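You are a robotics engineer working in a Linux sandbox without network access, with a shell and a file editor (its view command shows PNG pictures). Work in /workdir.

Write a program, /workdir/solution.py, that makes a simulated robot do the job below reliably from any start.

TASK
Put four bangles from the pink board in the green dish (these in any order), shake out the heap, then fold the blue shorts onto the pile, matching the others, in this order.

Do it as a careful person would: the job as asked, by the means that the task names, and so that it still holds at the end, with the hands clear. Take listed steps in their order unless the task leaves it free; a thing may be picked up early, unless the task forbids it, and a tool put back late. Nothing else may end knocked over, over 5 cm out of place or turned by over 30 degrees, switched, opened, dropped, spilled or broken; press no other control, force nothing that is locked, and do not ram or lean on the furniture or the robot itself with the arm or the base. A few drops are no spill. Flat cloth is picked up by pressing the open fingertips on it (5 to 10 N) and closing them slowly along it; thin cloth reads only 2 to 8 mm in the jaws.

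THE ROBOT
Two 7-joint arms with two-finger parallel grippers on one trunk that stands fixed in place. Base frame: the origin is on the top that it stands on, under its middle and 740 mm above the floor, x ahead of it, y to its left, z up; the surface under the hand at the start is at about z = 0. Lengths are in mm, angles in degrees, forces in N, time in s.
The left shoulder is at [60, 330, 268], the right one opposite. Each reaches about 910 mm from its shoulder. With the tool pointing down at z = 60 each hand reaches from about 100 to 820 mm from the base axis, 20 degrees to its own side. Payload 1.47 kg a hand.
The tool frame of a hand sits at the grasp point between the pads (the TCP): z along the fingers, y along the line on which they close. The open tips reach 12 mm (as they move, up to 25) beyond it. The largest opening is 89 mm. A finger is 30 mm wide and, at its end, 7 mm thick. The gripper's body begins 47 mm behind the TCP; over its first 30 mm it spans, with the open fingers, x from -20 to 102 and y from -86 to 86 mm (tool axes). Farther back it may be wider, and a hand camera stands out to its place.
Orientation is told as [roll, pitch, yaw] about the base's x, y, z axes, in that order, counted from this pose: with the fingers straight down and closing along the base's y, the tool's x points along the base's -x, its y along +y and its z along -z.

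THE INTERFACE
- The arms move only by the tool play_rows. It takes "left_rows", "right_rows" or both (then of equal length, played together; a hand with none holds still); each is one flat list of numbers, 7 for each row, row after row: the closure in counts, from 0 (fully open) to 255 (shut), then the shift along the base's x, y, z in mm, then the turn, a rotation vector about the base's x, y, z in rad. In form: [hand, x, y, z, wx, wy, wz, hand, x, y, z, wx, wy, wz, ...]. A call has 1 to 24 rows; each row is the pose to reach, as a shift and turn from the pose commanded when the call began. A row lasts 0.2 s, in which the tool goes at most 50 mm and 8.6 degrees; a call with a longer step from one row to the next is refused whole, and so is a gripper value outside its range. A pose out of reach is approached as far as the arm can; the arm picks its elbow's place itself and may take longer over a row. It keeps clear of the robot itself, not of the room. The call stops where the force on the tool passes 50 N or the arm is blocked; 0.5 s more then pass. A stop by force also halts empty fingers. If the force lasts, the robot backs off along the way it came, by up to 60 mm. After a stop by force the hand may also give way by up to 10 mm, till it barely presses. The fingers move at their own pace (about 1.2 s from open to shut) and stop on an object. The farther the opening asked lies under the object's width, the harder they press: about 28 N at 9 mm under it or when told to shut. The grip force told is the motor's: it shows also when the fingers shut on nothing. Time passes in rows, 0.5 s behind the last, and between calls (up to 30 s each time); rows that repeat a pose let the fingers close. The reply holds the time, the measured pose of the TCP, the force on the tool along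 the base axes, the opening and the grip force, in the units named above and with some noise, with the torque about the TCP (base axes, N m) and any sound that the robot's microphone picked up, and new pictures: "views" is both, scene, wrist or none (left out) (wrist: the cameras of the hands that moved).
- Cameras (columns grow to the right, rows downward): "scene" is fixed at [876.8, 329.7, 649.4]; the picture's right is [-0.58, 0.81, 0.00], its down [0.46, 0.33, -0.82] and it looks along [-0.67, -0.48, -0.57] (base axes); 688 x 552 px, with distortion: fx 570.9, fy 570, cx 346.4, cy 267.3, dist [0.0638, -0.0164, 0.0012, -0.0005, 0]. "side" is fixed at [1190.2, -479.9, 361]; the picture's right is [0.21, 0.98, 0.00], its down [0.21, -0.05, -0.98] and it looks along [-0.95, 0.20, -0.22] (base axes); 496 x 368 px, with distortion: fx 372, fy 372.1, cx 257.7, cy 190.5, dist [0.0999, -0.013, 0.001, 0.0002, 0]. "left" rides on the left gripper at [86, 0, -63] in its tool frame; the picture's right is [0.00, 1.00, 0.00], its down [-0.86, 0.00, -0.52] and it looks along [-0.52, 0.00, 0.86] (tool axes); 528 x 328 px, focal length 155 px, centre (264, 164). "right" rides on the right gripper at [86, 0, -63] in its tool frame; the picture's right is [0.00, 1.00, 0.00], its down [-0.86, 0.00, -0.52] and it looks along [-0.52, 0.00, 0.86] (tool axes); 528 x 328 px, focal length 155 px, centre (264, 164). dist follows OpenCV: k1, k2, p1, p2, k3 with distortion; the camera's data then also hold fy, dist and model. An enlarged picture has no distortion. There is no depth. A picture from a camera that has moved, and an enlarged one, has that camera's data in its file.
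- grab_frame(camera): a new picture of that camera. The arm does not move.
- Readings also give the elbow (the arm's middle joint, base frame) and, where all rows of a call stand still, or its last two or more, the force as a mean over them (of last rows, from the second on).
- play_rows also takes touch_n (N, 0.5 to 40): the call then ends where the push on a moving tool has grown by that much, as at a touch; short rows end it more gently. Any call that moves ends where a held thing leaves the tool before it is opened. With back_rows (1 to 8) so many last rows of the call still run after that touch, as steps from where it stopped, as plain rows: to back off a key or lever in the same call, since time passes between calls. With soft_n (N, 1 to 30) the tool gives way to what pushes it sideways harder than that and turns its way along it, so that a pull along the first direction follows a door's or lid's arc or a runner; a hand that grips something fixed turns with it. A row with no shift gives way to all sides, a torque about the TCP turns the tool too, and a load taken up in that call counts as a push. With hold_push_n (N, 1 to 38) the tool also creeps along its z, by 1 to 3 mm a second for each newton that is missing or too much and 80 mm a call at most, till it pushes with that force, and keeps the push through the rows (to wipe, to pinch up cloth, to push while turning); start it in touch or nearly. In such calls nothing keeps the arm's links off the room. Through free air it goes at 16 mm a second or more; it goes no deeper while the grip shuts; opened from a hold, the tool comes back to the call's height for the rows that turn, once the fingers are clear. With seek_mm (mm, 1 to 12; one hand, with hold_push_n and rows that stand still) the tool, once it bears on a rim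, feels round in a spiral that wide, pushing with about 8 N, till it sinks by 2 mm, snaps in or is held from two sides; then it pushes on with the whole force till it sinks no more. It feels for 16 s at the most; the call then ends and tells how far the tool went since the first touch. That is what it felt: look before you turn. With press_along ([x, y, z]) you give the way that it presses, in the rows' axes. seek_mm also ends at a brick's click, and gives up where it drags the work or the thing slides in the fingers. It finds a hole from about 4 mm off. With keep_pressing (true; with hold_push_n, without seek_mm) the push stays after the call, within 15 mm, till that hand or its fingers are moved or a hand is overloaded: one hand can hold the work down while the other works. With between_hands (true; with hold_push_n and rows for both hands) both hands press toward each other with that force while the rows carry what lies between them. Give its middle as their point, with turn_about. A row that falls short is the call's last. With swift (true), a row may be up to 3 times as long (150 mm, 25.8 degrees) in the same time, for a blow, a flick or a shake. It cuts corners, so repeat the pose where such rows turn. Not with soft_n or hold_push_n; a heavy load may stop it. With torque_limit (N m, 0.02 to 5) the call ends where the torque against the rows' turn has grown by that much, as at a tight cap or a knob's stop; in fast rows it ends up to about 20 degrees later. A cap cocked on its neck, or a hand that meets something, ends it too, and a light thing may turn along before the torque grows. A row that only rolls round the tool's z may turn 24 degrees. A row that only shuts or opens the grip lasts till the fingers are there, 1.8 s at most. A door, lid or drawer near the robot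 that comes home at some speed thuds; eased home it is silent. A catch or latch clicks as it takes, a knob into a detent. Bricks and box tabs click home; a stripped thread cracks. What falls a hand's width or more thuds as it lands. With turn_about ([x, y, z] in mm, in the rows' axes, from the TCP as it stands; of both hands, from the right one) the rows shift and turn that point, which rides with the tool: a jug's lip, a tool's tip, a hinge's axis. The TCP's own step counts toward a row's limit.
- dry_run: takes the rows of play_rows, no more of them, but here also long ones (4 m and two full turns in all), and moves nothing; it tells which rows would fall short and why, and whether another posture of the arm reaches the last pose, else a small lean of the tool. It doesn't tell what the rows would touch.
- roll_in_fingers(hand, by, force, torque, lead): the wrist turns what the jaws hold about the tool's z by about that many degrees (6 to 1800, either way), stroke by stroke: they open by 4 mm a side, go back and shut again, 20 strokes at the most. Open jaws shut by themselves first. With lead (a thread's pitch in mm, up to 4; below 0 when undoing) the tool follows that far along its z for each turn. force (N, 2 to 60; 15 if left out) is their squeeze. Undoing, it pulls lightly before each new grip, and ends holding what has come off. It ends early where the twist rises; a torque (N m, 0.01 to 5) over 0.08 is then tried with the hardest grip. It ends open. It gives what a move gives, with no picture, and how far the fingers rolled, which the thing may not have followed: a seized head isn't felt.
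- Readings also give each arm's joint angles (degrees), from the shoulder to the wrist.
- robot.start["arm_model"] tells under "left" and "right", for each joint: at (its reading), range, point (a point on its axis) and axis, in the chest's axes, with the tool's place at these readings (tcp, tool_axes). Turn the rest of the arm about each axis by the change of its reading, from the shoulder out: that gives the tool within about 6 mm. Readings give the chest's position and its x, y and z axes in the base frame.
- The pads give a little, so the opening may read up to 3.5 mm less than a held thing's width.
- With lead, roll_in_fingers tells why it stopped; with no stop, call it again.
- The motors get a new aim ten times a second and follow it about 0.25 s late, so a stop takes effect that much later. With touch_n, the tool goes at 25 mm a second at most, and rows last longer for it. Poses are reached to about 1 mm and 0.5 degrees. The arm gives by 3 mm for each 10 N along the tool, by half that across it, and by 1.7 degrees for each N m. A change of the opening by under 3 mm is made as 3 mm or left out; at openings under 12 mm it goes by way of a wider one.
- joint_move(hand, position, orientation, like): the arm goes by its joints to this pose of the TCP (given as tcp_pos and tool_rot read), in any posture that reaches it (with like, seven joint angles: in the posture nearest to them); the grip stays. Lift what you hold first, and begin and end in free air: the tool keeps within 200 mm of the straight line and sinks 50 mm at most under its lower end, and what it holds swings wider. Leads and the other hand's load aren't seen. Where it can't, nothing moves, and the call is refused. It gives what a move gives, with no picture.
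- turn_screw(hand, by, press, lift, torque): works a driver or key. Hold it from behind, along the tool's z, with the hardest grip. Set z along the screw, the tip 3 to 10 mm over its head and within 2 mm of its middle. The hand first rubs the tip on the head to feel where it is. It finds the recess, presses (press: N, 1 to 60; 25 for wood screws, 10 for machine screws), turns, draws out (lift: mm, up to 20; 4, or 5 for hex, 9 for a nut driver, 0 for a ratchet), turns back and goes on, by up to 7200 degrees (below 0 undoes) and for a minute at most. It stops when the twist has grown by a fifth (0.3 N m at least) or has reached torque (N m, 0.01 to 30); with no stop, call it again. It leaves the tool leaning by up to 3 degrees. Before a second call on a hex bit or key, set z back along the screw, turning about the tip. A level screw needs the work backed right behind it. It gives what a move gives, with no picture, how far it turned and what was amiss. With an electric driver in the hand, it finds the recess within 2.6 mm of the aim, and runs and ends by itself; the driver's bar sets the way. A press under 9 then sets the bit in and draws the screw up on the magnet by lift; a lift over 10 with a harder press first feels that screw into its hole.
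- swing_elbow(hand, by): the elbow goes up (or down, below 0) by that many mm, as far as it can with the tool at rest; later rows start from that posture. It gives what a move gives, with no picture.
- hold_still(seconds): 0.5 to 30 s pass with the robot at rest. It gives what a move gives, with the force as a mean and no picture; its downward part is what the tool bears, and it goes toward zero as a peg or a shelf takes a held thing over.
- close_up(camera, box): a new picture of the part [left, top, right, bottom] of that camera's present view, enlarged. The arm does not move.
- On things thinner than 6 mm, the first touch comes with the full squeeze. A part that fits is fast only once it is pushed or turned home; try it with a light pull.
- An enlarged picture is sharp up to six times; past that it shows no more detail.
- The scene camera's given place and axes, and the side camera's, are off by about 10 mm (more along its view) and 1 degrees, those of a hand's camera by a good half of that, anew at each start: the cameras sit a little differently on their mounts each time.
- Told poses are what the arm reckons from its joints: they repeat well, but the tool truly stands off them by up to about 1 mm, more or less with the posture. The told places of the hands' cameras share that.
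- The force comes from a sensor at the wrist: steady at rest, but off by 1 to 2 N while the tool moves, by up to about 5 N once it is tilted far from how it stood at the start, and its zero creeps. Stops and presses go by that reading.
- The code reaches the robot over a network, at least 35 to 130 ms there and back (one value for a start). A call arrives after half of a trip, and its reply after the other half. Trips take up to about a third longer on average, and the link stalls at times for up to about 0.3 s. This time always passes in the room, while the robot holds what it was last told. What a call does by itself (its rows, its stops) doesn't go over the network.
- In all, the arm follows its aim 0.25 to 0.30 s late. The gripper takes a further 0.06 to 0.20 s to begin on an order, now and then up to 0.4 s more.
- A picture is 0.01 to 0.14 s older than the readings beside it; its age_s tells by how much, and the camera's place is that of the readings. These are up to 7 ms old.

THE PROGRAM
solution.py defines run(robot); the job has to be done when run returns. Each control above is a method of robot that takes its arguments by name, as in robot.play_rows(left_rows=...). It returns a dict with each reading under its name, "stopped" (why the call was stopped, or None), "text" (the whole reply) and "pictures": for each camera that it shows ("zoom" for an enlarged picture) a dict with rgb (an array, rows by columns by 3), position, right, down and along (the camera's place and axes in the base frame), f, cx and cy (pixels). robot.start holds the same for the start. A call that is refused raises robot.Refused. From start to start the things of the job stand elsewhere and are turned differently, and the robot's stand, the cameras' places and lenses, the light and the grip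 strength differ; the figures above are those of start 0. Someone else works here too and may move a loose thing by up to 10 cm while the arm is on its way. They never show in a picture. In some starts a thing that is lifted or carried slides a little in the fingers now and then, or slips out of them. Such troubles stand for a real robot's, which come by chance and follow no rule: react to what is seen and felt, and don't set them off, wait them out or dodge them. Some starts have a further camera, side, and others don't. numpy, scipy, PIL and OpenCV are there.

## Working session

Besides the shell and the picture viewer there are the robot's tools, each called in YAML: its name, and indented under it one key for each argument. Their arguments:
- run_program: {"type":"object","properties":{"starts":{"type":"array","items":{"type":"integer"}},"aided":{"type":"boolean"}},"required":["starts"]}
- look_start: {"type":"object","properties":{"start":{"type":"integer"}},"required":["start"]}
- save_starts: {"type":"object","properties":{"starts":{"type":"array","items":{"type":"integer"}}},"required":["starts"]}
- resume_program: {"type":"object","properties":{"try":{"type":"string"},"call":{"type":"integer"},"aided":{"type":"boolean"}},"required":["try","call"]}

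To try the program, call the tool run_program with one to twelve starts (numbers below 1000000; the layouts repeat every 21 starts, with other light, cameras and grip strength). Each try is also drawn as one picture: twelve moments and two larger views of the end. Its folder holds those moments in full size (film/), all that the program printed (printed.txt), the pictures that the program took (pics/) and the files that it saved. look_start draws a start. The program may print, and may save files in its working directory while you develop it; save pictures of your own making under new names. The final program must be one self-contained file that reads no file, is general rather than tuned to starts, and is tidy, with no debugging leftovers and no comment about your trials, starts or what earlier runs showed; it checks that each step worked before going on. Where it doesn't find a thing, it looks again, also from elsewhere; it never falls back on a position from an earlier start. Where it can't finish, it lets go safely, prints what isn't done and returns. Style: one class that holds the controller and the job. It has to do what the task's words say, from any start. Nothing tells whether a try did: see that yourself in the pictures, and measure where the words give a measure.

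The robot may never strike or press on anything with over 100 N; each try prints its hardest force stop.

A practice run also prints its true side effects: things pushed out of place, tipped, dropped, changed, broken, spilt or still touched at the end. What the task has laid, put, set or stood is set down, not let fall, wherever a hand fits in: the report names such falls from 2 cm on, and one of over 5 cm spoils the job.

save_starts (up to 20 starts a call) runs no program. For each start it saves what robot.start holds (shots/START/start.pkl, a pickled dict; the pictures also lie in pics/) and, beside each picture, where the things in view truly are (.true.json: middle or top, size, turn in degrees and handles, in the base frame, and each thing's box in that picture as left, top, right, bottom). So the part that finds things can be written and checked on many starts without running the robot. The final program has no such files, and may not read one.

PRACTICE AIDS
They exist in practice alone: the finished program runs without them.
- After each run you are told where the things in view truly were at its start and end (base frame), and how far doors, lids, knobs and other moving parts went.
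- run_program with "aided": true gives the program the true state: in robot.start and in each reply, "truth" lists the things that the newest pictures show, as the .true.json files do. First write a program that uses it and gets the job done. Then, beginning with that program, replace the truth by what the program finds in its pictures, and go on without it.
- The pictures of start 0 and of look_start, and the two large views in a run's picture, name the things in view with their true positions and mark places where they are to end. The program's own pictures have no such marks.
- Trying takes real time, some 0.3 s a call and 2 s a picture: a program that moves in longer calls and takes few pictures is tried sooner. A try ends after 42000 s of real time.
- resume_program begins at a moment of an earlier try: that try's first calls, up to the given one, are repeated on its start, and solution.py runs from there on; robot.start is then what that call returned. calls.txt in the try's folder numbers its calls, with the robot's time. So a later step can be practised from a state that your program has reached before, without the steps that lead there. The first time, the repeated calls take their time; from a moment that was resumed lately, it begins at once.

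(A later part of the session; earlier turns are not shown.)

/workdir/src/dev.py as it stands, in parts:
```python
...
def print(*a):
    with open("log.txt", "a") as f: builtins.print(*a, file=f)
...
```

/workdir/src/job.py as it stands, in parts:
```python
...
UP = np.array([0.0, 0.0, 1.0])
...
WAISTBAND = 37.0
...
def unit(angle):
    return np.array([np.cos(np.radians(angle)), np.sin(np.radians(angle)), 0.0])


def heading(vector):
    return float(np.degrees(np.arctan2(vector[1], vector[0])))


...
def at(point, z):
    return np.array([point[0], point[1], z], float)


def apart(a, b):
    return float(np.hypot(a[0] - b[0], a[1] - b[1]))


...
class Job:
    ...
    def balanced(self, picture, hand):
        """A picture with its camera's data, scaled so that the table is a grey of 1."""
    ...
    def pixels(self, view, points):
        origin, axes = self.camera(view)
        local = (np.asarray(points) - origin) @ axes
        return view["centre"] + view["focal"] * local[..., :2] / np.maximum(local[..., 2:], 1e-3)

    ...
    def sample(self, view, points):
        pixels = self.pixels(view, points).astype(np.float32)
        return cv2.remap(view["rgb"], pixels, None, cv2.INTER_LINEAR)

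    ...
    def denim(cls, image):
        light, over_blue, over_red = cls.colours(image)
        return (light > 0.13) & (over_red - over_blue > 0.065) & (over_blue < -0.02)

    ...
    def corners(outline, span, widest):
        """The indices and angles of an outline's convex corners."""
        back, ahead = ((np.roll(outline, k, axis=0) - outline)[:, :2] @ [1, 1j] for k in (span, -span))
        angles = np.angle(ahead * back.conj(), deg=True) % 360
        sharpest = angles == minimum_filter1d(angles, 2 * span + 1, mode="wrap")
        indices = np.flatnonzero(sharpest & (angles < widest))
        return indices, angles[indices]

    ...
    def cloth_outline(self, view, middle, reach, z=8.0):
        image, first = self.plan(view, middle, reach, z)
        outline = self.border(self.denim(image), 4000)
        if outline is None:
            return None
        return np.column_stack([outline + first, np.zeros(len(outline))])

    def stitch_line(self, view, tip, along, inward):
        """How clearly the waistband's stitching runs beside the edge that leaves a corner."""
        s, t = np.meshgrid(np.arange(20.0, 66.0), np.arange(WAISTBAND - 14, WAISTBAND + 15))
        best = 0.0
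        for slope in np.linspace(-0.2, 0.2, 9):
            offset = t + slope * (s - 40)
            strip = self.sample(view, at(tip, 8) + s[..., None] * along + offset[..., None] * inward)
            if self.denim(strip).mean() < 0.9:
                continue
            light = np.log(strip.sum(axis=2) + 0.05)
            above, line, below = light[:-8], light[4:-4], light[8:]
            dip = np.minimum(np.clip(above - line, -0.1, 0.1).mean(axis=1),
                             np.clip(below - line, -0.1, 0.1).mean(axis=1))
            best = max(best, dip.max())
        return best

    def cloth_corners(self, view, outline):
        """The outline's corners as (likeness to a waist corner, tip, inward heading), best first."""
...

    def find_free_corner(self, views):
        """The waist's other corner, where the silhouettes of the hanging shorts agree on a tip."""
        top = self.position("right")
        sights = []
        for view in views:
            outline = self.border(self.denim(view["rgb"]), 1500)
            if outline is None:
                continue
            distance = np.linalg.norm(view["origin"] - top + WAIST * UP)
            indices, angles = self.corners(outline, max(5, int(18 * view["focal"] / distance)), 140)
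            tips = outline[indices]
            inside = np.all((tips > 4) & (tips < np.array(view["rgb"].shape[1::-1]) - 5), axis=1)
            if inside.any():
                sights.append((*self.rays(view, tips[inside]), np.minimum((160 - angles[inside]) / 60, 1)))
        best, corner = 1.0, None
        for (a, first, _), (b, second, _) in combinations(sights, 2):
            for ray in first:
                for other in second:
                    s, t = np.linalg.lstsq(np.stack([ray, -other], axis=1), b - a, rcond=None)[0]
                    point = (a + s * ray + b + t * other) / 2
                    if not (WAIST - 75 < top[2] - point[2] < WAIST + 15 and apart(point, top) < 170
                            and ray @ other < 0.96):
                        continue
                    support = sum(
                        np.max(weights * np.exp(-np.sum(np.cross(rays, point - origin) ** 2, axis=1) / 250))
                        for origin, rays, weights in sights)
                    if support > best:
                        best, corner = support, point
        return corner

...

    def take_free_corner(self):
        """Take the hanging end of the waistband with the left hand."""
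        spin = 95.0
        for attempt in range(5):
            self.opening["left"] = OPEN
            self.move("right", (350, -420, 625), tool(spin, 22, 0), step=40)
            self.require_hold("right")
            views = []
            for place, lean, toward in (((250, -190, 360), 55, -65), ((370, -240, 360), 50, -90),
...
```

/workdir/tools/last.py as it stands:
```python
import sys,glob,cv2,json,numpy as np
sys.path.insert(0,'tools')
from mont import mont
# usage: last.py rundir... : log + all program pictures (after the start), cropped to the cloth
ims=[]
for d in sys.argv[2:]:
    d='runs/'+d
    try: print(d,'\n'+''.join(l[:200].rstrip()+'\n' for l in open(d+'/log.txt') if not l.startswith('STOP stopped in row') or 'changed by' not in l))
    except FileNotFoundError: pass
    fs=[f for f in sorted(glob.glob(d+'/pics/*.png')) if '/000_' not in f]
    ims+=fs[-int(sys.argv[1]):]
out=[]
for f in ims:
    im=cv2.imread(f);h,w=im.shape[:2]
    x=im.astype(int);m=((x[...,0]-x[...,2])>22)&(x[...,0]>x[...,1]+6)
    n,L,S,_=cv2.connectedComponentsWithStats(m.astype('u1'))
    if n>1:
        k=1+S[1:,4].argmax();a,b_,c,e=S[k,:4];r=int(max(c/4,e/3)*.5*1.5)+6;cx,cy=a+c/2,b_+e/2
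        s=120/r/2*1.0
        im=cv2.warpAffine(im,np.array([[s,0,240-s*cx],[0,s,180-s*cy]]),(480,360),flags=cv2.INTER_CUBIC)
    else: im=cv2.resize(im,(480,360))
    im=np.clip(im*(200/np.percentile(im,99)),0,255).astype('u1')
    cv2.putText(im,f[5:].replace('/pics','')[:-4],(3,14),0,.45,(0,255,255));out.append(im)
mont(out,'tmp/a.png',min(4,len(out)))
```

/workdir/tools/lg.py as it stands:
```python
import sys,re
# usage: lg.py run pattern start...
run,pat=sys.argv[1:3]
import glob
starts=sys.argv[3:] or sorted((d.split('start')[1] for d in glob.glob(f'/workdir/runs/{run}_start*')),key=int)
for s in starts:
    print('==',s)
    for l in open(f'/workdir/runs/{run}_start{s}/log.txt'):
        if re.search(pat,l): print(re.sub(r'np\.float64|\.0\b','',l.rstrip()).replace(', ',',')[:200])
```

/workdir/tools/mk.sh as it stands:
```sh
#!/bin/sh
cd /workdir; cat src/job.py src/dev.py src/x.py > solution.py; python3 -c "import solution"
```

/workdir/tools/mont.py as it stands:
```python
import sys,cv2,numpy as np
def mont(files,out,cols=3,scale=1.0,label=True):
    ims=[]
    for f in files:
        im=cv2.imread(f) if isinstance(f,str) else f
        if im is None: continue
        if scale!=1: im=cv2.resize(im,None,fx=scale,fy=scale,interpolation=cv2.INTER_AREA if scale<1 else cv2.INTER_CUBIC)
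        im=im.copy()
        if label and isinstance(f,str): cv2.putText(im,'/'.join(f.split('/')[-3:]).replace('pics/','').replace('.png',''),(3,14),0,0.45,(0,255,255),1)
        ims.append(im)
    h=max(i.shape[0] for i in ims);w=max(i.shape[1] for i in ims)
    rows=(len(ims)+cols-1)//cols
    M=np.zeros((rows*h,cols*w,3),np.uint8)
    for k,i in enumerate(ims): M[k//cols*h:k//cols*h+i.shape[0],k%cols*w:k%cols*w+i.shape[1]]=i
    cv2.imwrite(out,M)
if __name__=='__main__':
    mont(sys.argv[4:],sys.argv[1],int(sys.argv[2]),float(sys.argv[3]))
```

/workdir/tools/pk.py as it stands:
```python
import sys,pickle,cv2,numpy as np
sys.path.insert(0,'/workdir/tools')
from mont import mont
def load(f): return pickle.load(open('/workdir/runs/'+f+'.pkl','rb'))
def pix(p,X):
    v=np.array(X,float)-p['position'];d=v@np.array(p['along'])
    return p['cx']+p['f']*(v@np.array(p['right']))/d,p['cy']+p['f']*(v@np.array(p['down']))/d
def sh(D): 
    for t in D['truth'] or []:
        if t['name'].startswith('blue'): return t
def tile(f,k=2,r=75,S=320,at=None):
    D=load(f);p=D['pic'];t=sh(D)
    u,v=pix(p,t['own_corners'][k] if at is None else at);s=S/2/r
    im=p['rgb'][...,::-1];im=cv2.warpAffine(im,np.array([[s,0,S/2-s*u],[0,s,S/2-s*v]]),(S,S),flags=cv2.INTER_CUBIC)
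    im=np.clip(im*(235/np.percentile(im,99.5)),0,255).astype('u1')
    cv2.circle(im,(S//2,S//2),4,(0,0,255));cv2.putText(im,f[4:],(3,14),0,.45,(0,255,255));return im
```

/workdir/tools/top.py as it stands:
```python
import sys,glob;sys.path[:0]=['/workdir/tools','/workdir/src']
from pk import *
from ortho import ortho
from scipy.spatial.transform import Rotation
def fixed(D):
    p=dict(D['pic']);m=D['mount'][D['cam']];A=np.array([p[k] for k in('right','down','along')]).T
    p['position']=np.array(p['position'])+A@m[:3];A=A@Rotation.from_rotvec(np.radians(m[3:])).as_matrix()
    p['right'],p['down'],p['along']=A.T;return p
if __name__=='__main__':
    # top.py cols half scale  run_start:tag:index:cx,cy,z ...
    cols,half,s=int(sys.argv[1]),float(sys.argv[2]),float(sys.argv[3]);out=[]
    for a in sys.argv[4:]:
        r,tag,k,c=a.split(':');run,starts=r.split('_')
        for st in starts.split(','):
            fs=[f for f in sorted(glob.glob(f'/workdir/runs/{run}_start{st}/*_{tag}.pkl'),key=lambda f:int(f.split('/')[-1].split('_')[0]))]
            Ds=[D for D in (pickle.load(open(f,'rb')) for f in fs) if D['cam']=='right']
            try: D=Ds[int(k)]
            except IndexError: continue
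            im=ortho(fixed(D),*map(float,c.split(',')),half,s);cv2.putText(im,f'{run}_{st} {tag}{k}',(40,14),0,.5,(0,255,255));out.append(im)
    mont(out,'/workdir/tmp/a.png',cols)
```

```bash
cd /workdir; cut -c1-200 runs/031_start7/log.txt | grep -v joint_move; python3 tools/last.py 6 031_start7 >/dev/null; python3 -c "
import cv2;i=cv2.imread('tmp/a.png');cv2.imwrite('tmp/b.png',cv2.resize(i,None,fx=.7,fy=.7,interpolation=cv2.INTER_AREA))"; python3 tools/top.py 1 230 1.5 031_7:x:-1:260,70,55
```

```text
variant {}
  halved ([458, -361, 0], [-6, 279])
   halved own [[638, -110, -17], [632, -82, -60], [199, -157, 15], [196, -176, 33]] neck [178, -313, 2] open 0.46 top 45.0 box [[635, -351, -18], [643, -88, -53], [203, -142, 3], [177, -329, 13]]
  squeezed from z[27, 20] #8 t=298 | l p[487, -112, 38] f[2, -3, 8] g6.4/28 q[42, 41, 5, 92, -4, 47, -47] | r p[462, -336, 31] f[2, 0, 6] g12.4/17 q[-4, 10, 4, 143, -1, 27, 96]
span 227 #9 t=301 | l p[390, -49, 346] f[0, -2, -1] g4.4/28 q[40, 5, 9, 91, -1, 84, -47] | r p[368, -275, 350] f[0, 2, -2] g8.4/28 q[-1, -32, 8, 126, 4, 86, 101]
span 231 #10 t=301 | l p[391, -44, 347] f[-1, -4, -1] g4.4/28 q[40, 4, 9, 92, 0, 84, -47] | r p[369, -275, 351] f[0, 4, -2] g8.4/28 q[-1, -32, 8, 126, 4, 86, 101]
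   hung own [[434, -37, 198], [404, -22, 139], [351, -136, 56], [304, -140, 90]] neck [333, -299, 77] open 0.12 top 364.0 box [[438, -23, 199], [392, -9, 300], [306, -293, 87], [416, -278, 185]]
   rear own [[146, 190, 198], [89, 208, 144], [85, 89, 62], [44, 81, 96]] neck [65, -63, 81] open 0.11 top 349.0 box [[130, -75, 340], [152, 204, 199], [86, 216, 211], [38, -56, 91]]
  opening #16 t=311 | l p[377, 175, 70] f[-2, -2, 1] g4.4/28 q[27, 36, -12, 102, 17, 97, -84] | r p[372, -56, 70] f[-2, 3, 3] g7.6/28 q[10, 44, 21, 93, 13, 94, 118]
  folded [13, 12, 5, -16] pile [374, -90, 38] -1.1
   end own [[229, 191, 45], [172, 212, 56], [88, 86, 61], [112, 68, 89]] neck [100, -80, 53] open 0.33 top 101.0 box [[383, -80, 62], [375, 187, 65], [172, 212, 56], [101, -85, 62]]
```

View /workdir/tmp/b.png

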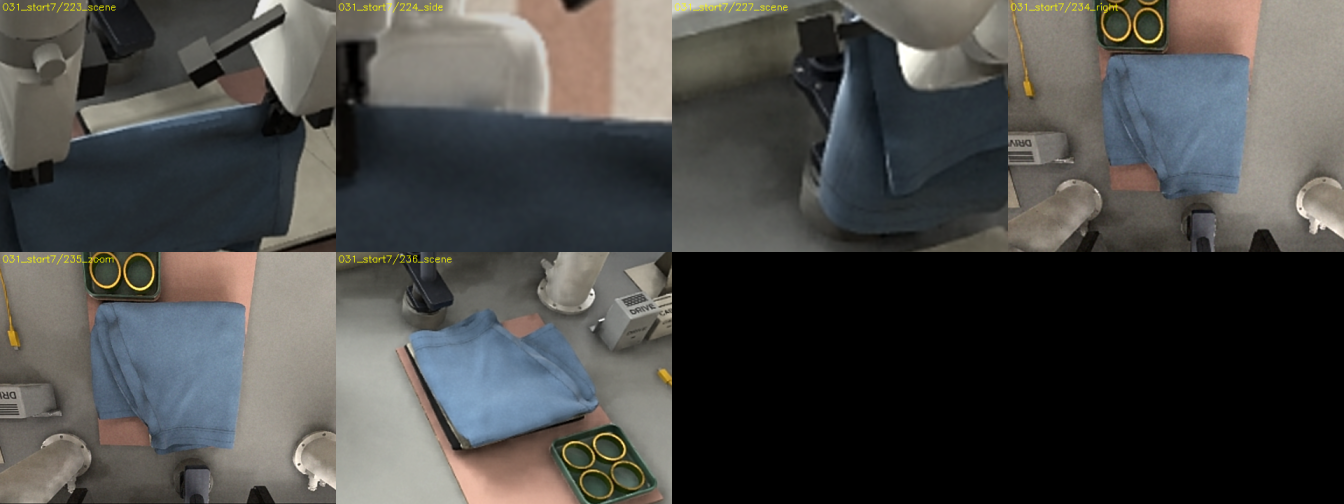

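View /workdir/tmp/a.png

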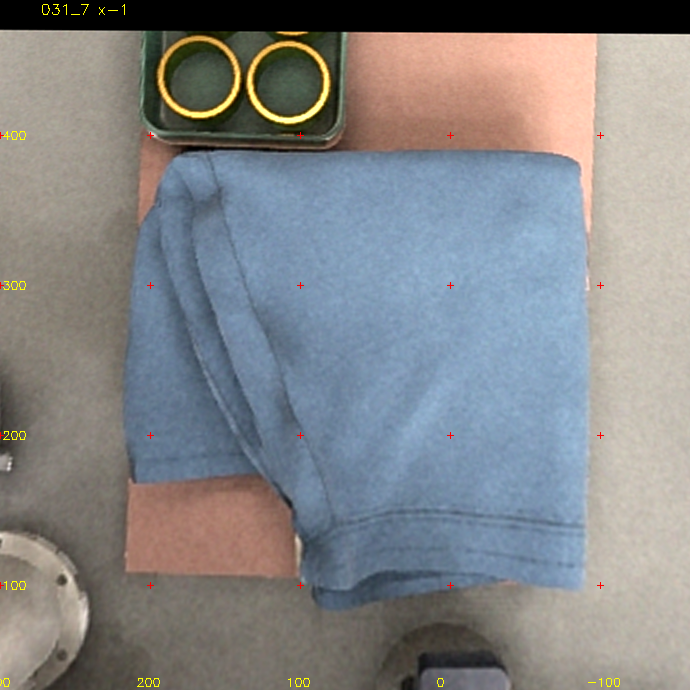

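```bash
cd /workdir; ls runs/031_start7/film | tail -3; python3 - <<'E'
import cv2,numpy as np
a=cv2.imread('runs/031_start7/pics/236_scene.png');b=cv2.imread('runs/030_start7/pics/213_scene.png');c=cv2.imread('runs/030_start7/pics/205_left.png')
A=cv2.resize(a[130:300,330:520],None,fx=3,fy=3,interpolation=cv2.INTER_CUBIC)
B=cv2.resize(b[200:370,230:420],None,fx=3,fy=3,interpolation=cv2.INTER_CUBIC)
cv2.imwrite('tmp/a.png',np.clip(np.hstack([A,B])*1.5,0,255).astype('u1'))
E
```

```text
09_322s.png
10_322s.png
11_322s.png
```

View /workdir/tmp/a.png

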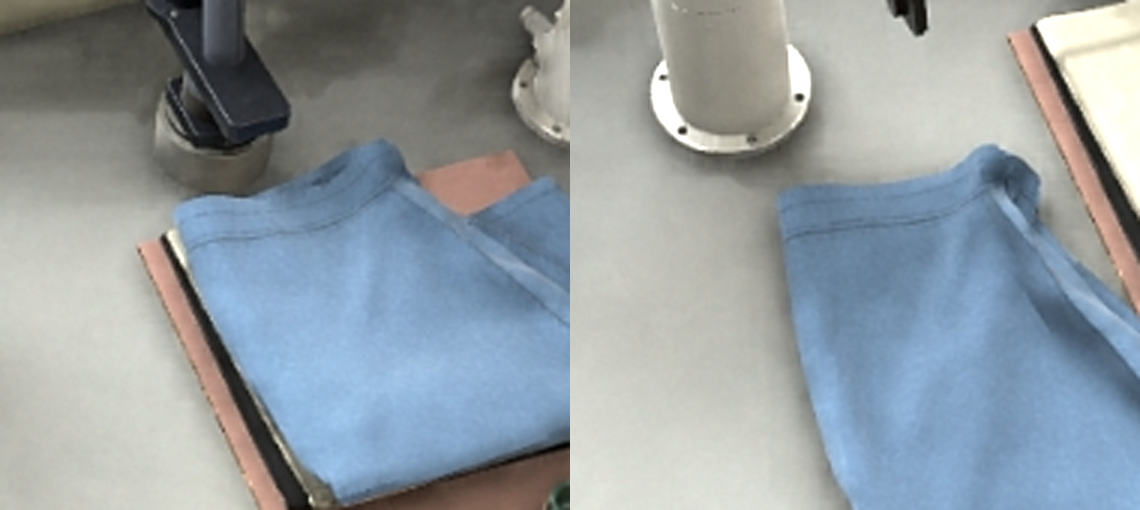

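```bash
cd /workdir && cat tools/pk.py | head -30; cat tools/ortho.py | head -30; python3 tools/lg.py 024 'corners' | cut -c1-170 | head -50
```

```text
import sys,pickle,cv2,numpy as np
sys.path.insert(0,'/workdir/tools')
from mont import mont
def load(f): return pickle.load(open('/workdir/runs/'+f+'.pkl','rb'))
def pix(p,X):
    v=np.array(X,float)-p['position'];d=v@np.array(p['along'])
    return p['cx']+p['f']*(v@np.array(p['right']))/d,p['cy']+p['f']*(v@np.array(p['down']))/d
def sh(D): 
    for t in D['truth'] or []:
        if t['name'].startswith('blue'): return t
def tile(f,k=2,r=75,S=320,at=None):
    D=load(f);p=D['pic'];t=sh(D)
    u,v=pix(p,t['own_corners'][k] if at is None else at);s=S/2/r
    im=p['rgb'][...,::-1];im=cv2.warpAffine(im,np.array([[s,0,S/2-s*u],[0,s,S/2-s*v]]),(S,S),flags=cv2.INTER_CUBIC)
    im=np.clip(im*(235/np.percentile(im,99.5)),0,255).astype('u1')
    cv2.circle(im,(S//2,S//2),4,(0,0,255));cv2.putText(im,f[4:],(3,14),0,.45,(0,255,255));return im
import sys,pickle,cv2,numpy as np
sys.path.insert(0,'/workdir/tools')
from mont import mont
def ortho(p,cx,cy,z,half=360,s=.9,grid=True):
    n=int(2*half*s);a=(np.arange(n)-n/2)/s
    X,Y=np.meshgrid(cx-a,cy-a,indexing='ij')
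    V=np.stack([X,Y,0*X+z],-1)-p['position'];d=V@np.array(p['along'])
    u=p['cx']+p['f']*(V@np.array(p['right']))/d;v=p['cy']+p['f']*(V@np.array(p['down']))/d
    im=cv2.remap(p['rgb'][...,::-1].copy(),u.astype('f4'),v.astype('f4'),cv2.INTER_CUBIC)
    im=np.clip(im*(230/np.percentile(im,99)),0,255).astype('u1')
    if grid:
      for x in range(-1000,1000,100):
        r=int(n/2+(cx-x)*s);c=int(n/2+(cy-x)*s)
        for y in range(-1000,1000,100):
            cv2.drawMarker(im,(int(n/2+(cy-y)*s),r),(0,0,255),0,7)
        cv2.putText(im,str(x),(2,r+4),0,.4,(0,255,255));cv2.putText(im,str(x),(c-14,n-4),0,.4,(0,255,255))
    return im
if __name__=='__main__':
    out=[]
    for a in sys.argv[1:]:
        f,cx,cy,z=a.split(',')[:4]
        im=ortho(pickle.load(open('/workdir/runs/'+f+'.pkl','rb'))['pic'],float(cx),float(cy),float(z),*[float(x) for x in a.split(',')[4:]]);cv2.putText(im,f,(40,14),0,.5,(0,255,255));out.append(im)
    mont(out,'/workdir/tmp/a.png',min(3,len(out)))
== 0
  corners [(2.19,[212,-168],141),(2.13,[-7,1],-2),(0.52,[52,-193],65)]
  corners [(0.23,[25,-158],-12),(0.21,[199,57],-70),(0.18,[44,-204],71)]
  corners [(1.72,[208,-28],-162),(0.72,[-42,-31],-35),(0.54,[176,-171],130)]
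== 1
  corners [(2.06,[-6,-1],2),(2.03,[223,-155],147),(0.44,[274,0],-152)]
  corners [(2.23,[-8,0],0),(1.31,[138,66],-140),(0.86,[146,-153],152)]
== 2
  corners [(2.26,[236,-136],149),(2.11,[-6,-2],8),(0.4,[78,-185],74)]
  corners [(0.64,[48,-150],-2),(0.18,[246,85],-140),(0.17,[189,87],-60)]
  corners [(1.31,[202,-144],139),(0.39,[208,17],-152),(0.27,[-36,-39],-26)]
== 3
  corners [(2.07,[-6,-4],20),(1.92,[261,-78],166),(1.42,[260,4],-166)]
  corners [(2.17,[-6,-4],21),(2.04,[111,104],-123),(0.86,[113,-186],78)]
== 4
  corners [(2.08,[-3,-3],1),(2.05,[220,-173],138),(1.01,[56,-196],65)]
  corners [(2.15,[-3,-5],0),(1.62,[147,55],-144),(0.9,[40,-233],61)]
== 5
  corners [(2.06,[-7,2],-17),(1.06,[2,-199],56),(0.66,[143,-182],127)]
  corners [(2.25,[-6,3],-16),(1.48,[90,-205],132),(1.47,[159,13],-160)]
== 6
  corners [(2.01,[-6,-1],20),(1.71,[261,-78],173),(0.83,[118,-161],87)]
  corners [(2.13,[-7,-3],22),(1.45,[111,108],-123),(0.85,[113,-193],81)]
== 7
  corners [(2.16,[-4,3],-19),(0.85,[-4,-200],50),(0.03,[256,-98],-170)]
  corners [(2.35,[-6,1],-19),(1.03,[159,5],-162),(0.9,[88,-206],131)]
== 8
  corners [(2.12,[197,-187],136),(2.06,[-7,-1],-8),(1.07,[229,32],-123)]
  corners [(1.48,[195,-187],128),(0.42,[252,25],-153),(0.24,[202,39],-74)]
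== 9
  corners [(2.1,[-7,0],3),(1.35,[220,-147],135),(0.52,[69,-191],73)]
  corners [(2.24,[-7,1],4),(1.98,[135,71],-139),(0.73,[147,-149],153)]
== 11
  corners [(2.19,[-5,0],17),(1.7,[251,-95],171),(1.2,[259,-13],-175)]
  corners [(2.2,[-5,-1],17),(1.34,[122,100],-126),(1.04,[106,-202],77)]
== 12
  corners [(2.2,[-5,1],-19),(1.23,[153,-220],120),(0.47,[-13,-203],40)]
  corners [(2.33,[-8,2],-19),(1.18,[-39,-234],42),(0.9,[164,5],-162)]
```

```bash
cd /workdir && cat > tools/jb.py <<'E'
import sys,glob,pickle,cv2,numpy as np
sys.path[:0]=['/workdir/tools','/workdir/src']
from mont import mont
import job as J
from job import *
class R: start={}
def files(run,tag): return sorted(glob.glob(f'/workdir/runs/{run}/*_{tag}.pkl'),key=lambda f:int(f.split('/')[-1].split('_')[0]))
def load(f):
    D=pickle.load(open(f,'rb'));j=Job(R);j.mount=D['mount'];j.white=D['white'];j.now=D['now'];j.pile=D.get('pile')
    v=j.balanced(D['pic'],D['cam']);t=[t for t in D['truth'] or [] if t['name'].startswith('blue')]
    return j,v,(t[0] if t else None),D
def show(im,txt='',gain=None):
    im=im[...,::-1];im=np.clip(im*(gain or 230/np.percentile(im,99)),0,255).astype('u1').copy();cv2.putText(im,txt,(3,12),0,.4,(0,255,255));return im
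def I(a): return np.round(np.array(a,float)).astype(int).tolist()
E
python3 - <<'E'
import sys;sys.path.insert(0,'tools')
from jb import *
out=[]
for st,k in ((0,2),(2,2),(8,2),(8,4),(3,2),(3,4),(9,2),(9,4)):
    f=files(f'024_start{st}','pick_corner')[k];j,v,t,D=load(f)
    W=np.array(t['own_corners'][3],float);o=j.cloth_outline(v,W+[100,-60,0],420)
    print(st,k,v['rgb'].shape,round(v['focal']),I(v['origin']))
    for sc,tip,inw in j.cloth_corners(v,o)[:3]:
        s,tt=np.meshgrid(np.arange(-20,100,.6),np.arange(-60,60,.6))
        p=j.sample(v,at(tip,8)+s[...,None]*unit(inw)+tt[...,None]*unit(inw-90));g=p[j.denim(p)].mean()
        out.append(show(p,f'{st}/{k} {sc:.2f} d{apart(tip,W):.0f}',140/g))
mont(out,'tmp/a.png',6)
E
```

```text
0 2 (328, 528, 3) 330 [180, -686, 436]
2 2 (328, 528, 3) 330 [244, -820, 423]
8 2 (328, 528, 3) 330 [102, -797, 442]
8 4 (328, 528, 3) 251 [98, -823, 213]
3 2 (328, 528, 3) 332 [134, -739, 418]
3 4 (328, 528, 3) 251 [112, -676, 214]
9 2 (328, 528, 3) 330 [194, -750, 428]
9 4 (328, 528, 3) 251 [184, -680, 214]
```

View /workdir/tmp/a.png

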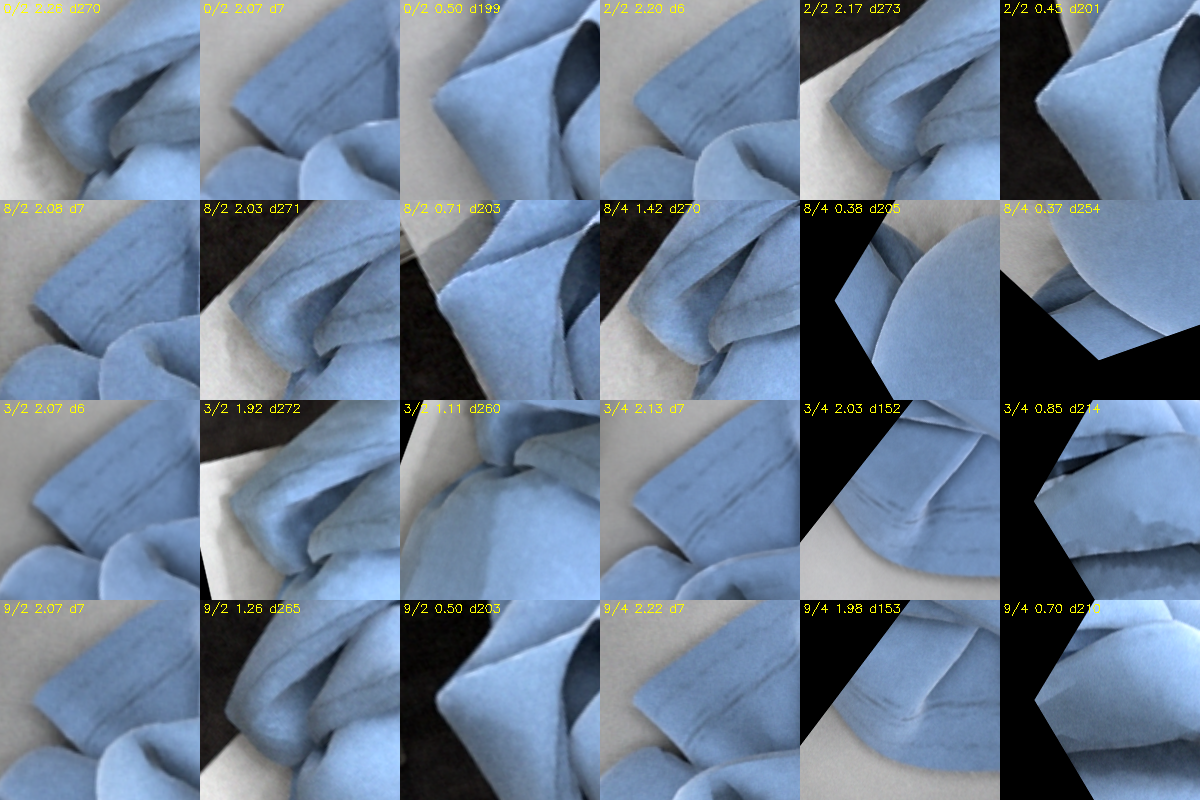

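```bash
cd /workdir && python3 tools/lg.py 024 'W2' | cut -c1-100 | tr '\n' ';'; python3 - <<'E'
import sys;sys.path.insert(0,'tools')
from jb import *
out=[]
for st,b in ((1,0),(11,0),(12,0),(6,0)):
  for k in range(4):
    f=files(f'024_start{st}','take_free_corner')[b+k];j,v,t,D=load(f)
    im=show(v['rgb'],'',300)
    for i,c in enumerate(((255,0,255),(0,255,0),(0,0,255))):
        u=j.pixels(v,np.array(t['own_corners'][i],float));cv2.circle(im,(int(u[0]),int(u[1])),4,c)
    im=im[:260,130:400];im=cv2.resize(im,None,fx=1.15,fy=1.15);cv2.putText(im,f'{st}/{k} {I(t["own_corners"][2])}',(3,12),0,.4,(0,255,255));out.append(im)
mont(out,'tmp/a.png',4)
E
```

```text
== 0;== 1;  W2 [329,-325,285] true [354,-328,294];== 2;== 3;  W2 [383,-322,304] true [367,-324,290];== 4;  W2 [379,-324,305] true [378,-333,293];== 5;  W2 [443,-373,259] true [400,-333,303];  W2 [302,-347,311] true [301,-343,308];== 6;  W2 [339,-312,314] true [384,-334,296];  W2 [341,-323,309] true [384,-335,296];== 7;  W2 [458,-291,309] true [366,-309,288];  W2 [274,-390,243] true [302,-342,286];  W2 [326,-314,281] true [329,-310,290];== 8;  W2 [368,-335,260] true [388,-477,166];== 9;  W2 [377,-328,298] true [374,-331,291];== 11;  W2 [425,-334,235] true [342,-327,287];  W2 False true [292,-364,288];  W2 False true [368,-311,291];  W2 [275,-391,261] true [281,-379,288];  W2 False true [310,-334,291];== 12;  W2 [336,-318,267] true [385,-349,280];  W2 [425,-367,271] true [386,-349,281];  W2 False true [323,-351,285];  W2 False true [319,-353,284];  W2 False true [359,-335,282];
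```

View /workdir/tmp/a.png

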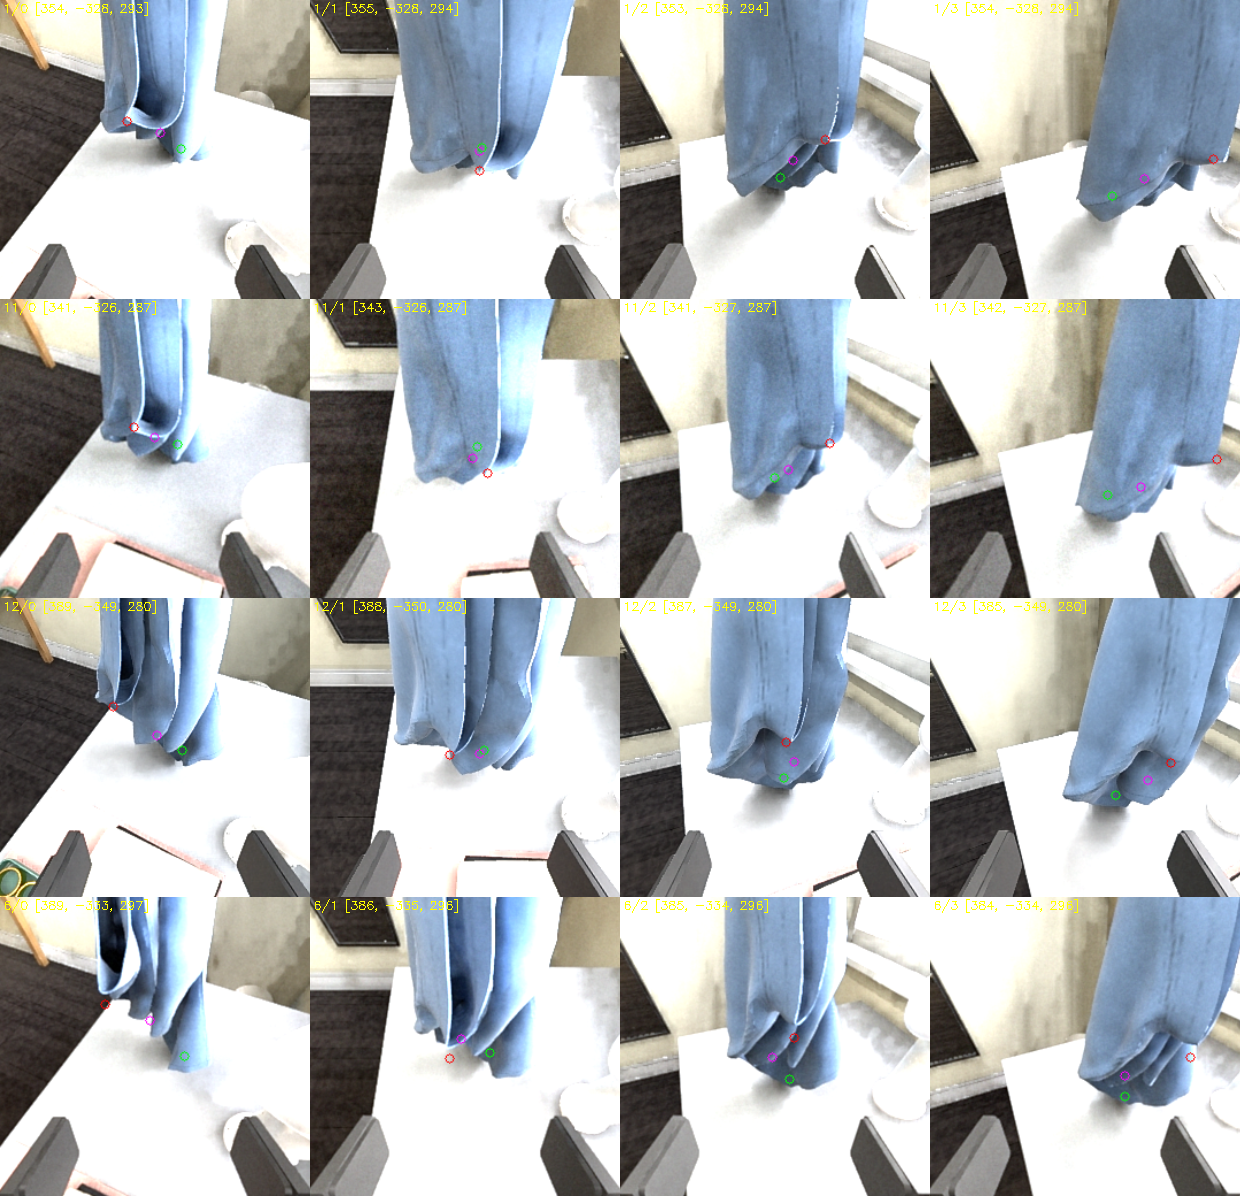

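```bash
cd /workdir && python3 - <<'E'
s=open('src/job.py').read()
a=s.index('    def stitch_line');b=s.index('    def find_free_corner')
s=s[:a]+'''    def band_likeness(self, view, tip, along, inward):
        """How much the cloth beside an edge looks like the waistband: stitched, and smooth else."""
        s, t = np.meshgrid(np.arange(12.0, 62.0), np.arange(5.0, WAISTBAND + 15))
        strip = self.sample(view, at(tip, 8) + s[..., None] * along + t[..., None] * inward)
        if self.denim(strip).mean() < 0.9:
            return -2.0
        light = np.log(strip.sum(axis=2) + 0.05)
        above, line, below = light[20:-8], light[24:-4], light[28:]
        stitching = np.minimum(np.clip(above - line, -0.1, 0.1).mean(axis=1),
                               np.clip(below - line, -0.1, 0.1).mean(axis=1)).max()
        shading = np.ptp(np.percentile(cv2.medianBlur(light[:36], 5), [4, 96]))
        return min(stitching / 0.02, 1.5) - max(shading - 0.15, 0) / 0.15

    def waist_corners(self, view, outline):
        """Corners as (likeness to the waist's, tip, way of the waist, way of the side), best first."""
        found = []
        for index, angle in zip(*self.corners(outline, 18, 130)):
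            for sign in (1, -1):
                around = np.roll(outline, -index, axis=0)
                waist, side = around[sign * np.arange(8, 66)], around[-sign * np.arange(8, 30)]
                along = unit(heading(waist[-15:].mean(axis=0) - waist[:15].mean(axis=0)))
                inward = np.cross(UP, along)
                inward *= np.sign((side[-1] - around[0]) @ inward)
                tip = np.median(waist @ inward) * inward + np.median(side @ along) * along
                beside = np.array([[tip - 14 * along + 20 * inward, tip + 20 * along - 14 * inward]])
                if self.sample(view, beside).mean(axis=2).min() > 0.4:
                    likeness = (self.band_likeness(view, tip, along, inward)
                                + np.exp(-np.ptp(waist @ inward) / 5) - abs(angle - 95) / 40)
                    found.append((likeness, tip, along, inward))
        return sorted(found, key=lambda corner: -corner[0])

'''+s[b:]
open('src/job.py','w').write(s)
E
python3 - <<'E'
import sys;sys.path.insert(0,'/workdir/tools')
from jb import *
for st in (0,1,2,3,4,5,6,7,8,9,11,12):
  r=[]
  for k in (0,2,4):
    f=files(f'024_start{st}','pick_corner')[k];j,v,t,D=load(f)
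    W=np.array(t['own_corners'][3],float);o=j.cloth_outline(v,W+[100,-60,0],420)
    c=j.waist_corners(v,o)[:2]
    r.append(' '.join(f'{x[0]:.1f}{I((x[1]-W)[:2])}{heading(x[2]):.0f}/{heading(x[3]):.0f}'.replace(' ','') for x in c))
  print(st,' | '.join(r))
E
```

```text
0 1.8[-11,2]38/-52 -0.6[278,-17]-116/154 | 1.9[-10,3]38/-52 0.1[278,-15]-113/157 | -1.9[37,-207]17/107 -2.0[30,-202]91/1
1 0.7[-9,0]43/-47 -0.5[278,-1]-109/161 | 1.6[-9,3]41/-49 -3.2[16,10]-109/-19 | 2.1[-10,2]40/-50 -3.4[-1,11]-74/16
2 2.0[-6,-3]50/-40 -0.2[280,22]-104/166 | 2.1[-8,2]46/-44 -0.6[279,26]-105/165 | -4.7[229,87]-57/-147
3 1.6[-9,-1]59/-31 -0.9[266,88]-93/177 | 2.0[-9,-1]59/-31 -0.2[266,89]-93/177 | 2.1[-9,-1]58/-32 -1.7[-3,10]-54/36
4 1.9[-6,4]36/-54 -0.2[285,-17]-114/156 | 2.1[-5,2]38/-52 0.5[289,-18]-113/157 | 2.2[-4,-1]37/-53 -0.2[-3,0]-55/35
5 1.9[-9,1]26/-64 -0.8[264,-99]-136/134 | 1.8[-8,5]22/-68 -0.6[262,-98]-138/132 | 2.0[-6,7]21/-69 -0.4[-3,8]-73/17
6 1.8[-15,1]55/-35 -0.5[265,89]-93/177 | 2.0[-10,1]59/-31 -0.4[267,91]-92/178 | 2.0[-10,1]58/-32 -2.1[-3,13]-57/33
7 1.5[-6,4]23/-67 -0.5[259,-100]-129/141 | 1.5[-5,6]21/-69 -0.9[262,-103]-135/135 | 1.7[-6,4]18/-72 -1.4[0,9]-84/6
8 1.9[-10,0]35/-55 -0.0[274,-42]-117/153 | 2.0[-9,2]33/-57 0.2[275,-40]-117/153 | -0.7[19,-209]9/99 -1.0[14,-203]86/-4
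9 1.1[-9,0]44/-46 -1.1[279,8]-107/163 | 1.7[-9,3]42/-48 -0.7[281,9]-109/161 | 2.2[-8,4]41/-49 -3.0[2,14]-76/14
11 1.9[-6,-2]59/-31 -0.8[272,73]-95/175 | 2.0[-7,1]56/-34 -0.8[272,71]-98/172 | 2.2[-7,3]55/-35 -1.1[-3,12]-53/37
12 1.9[-6,-1]25/-65 -0.3[261,-105]-128/142 | 1.8[-6,5]20/-70 -0.7[263,-103]-131/139 | 2.2[-8,6]19/-71 -1.1[-2,10]-84/6
```

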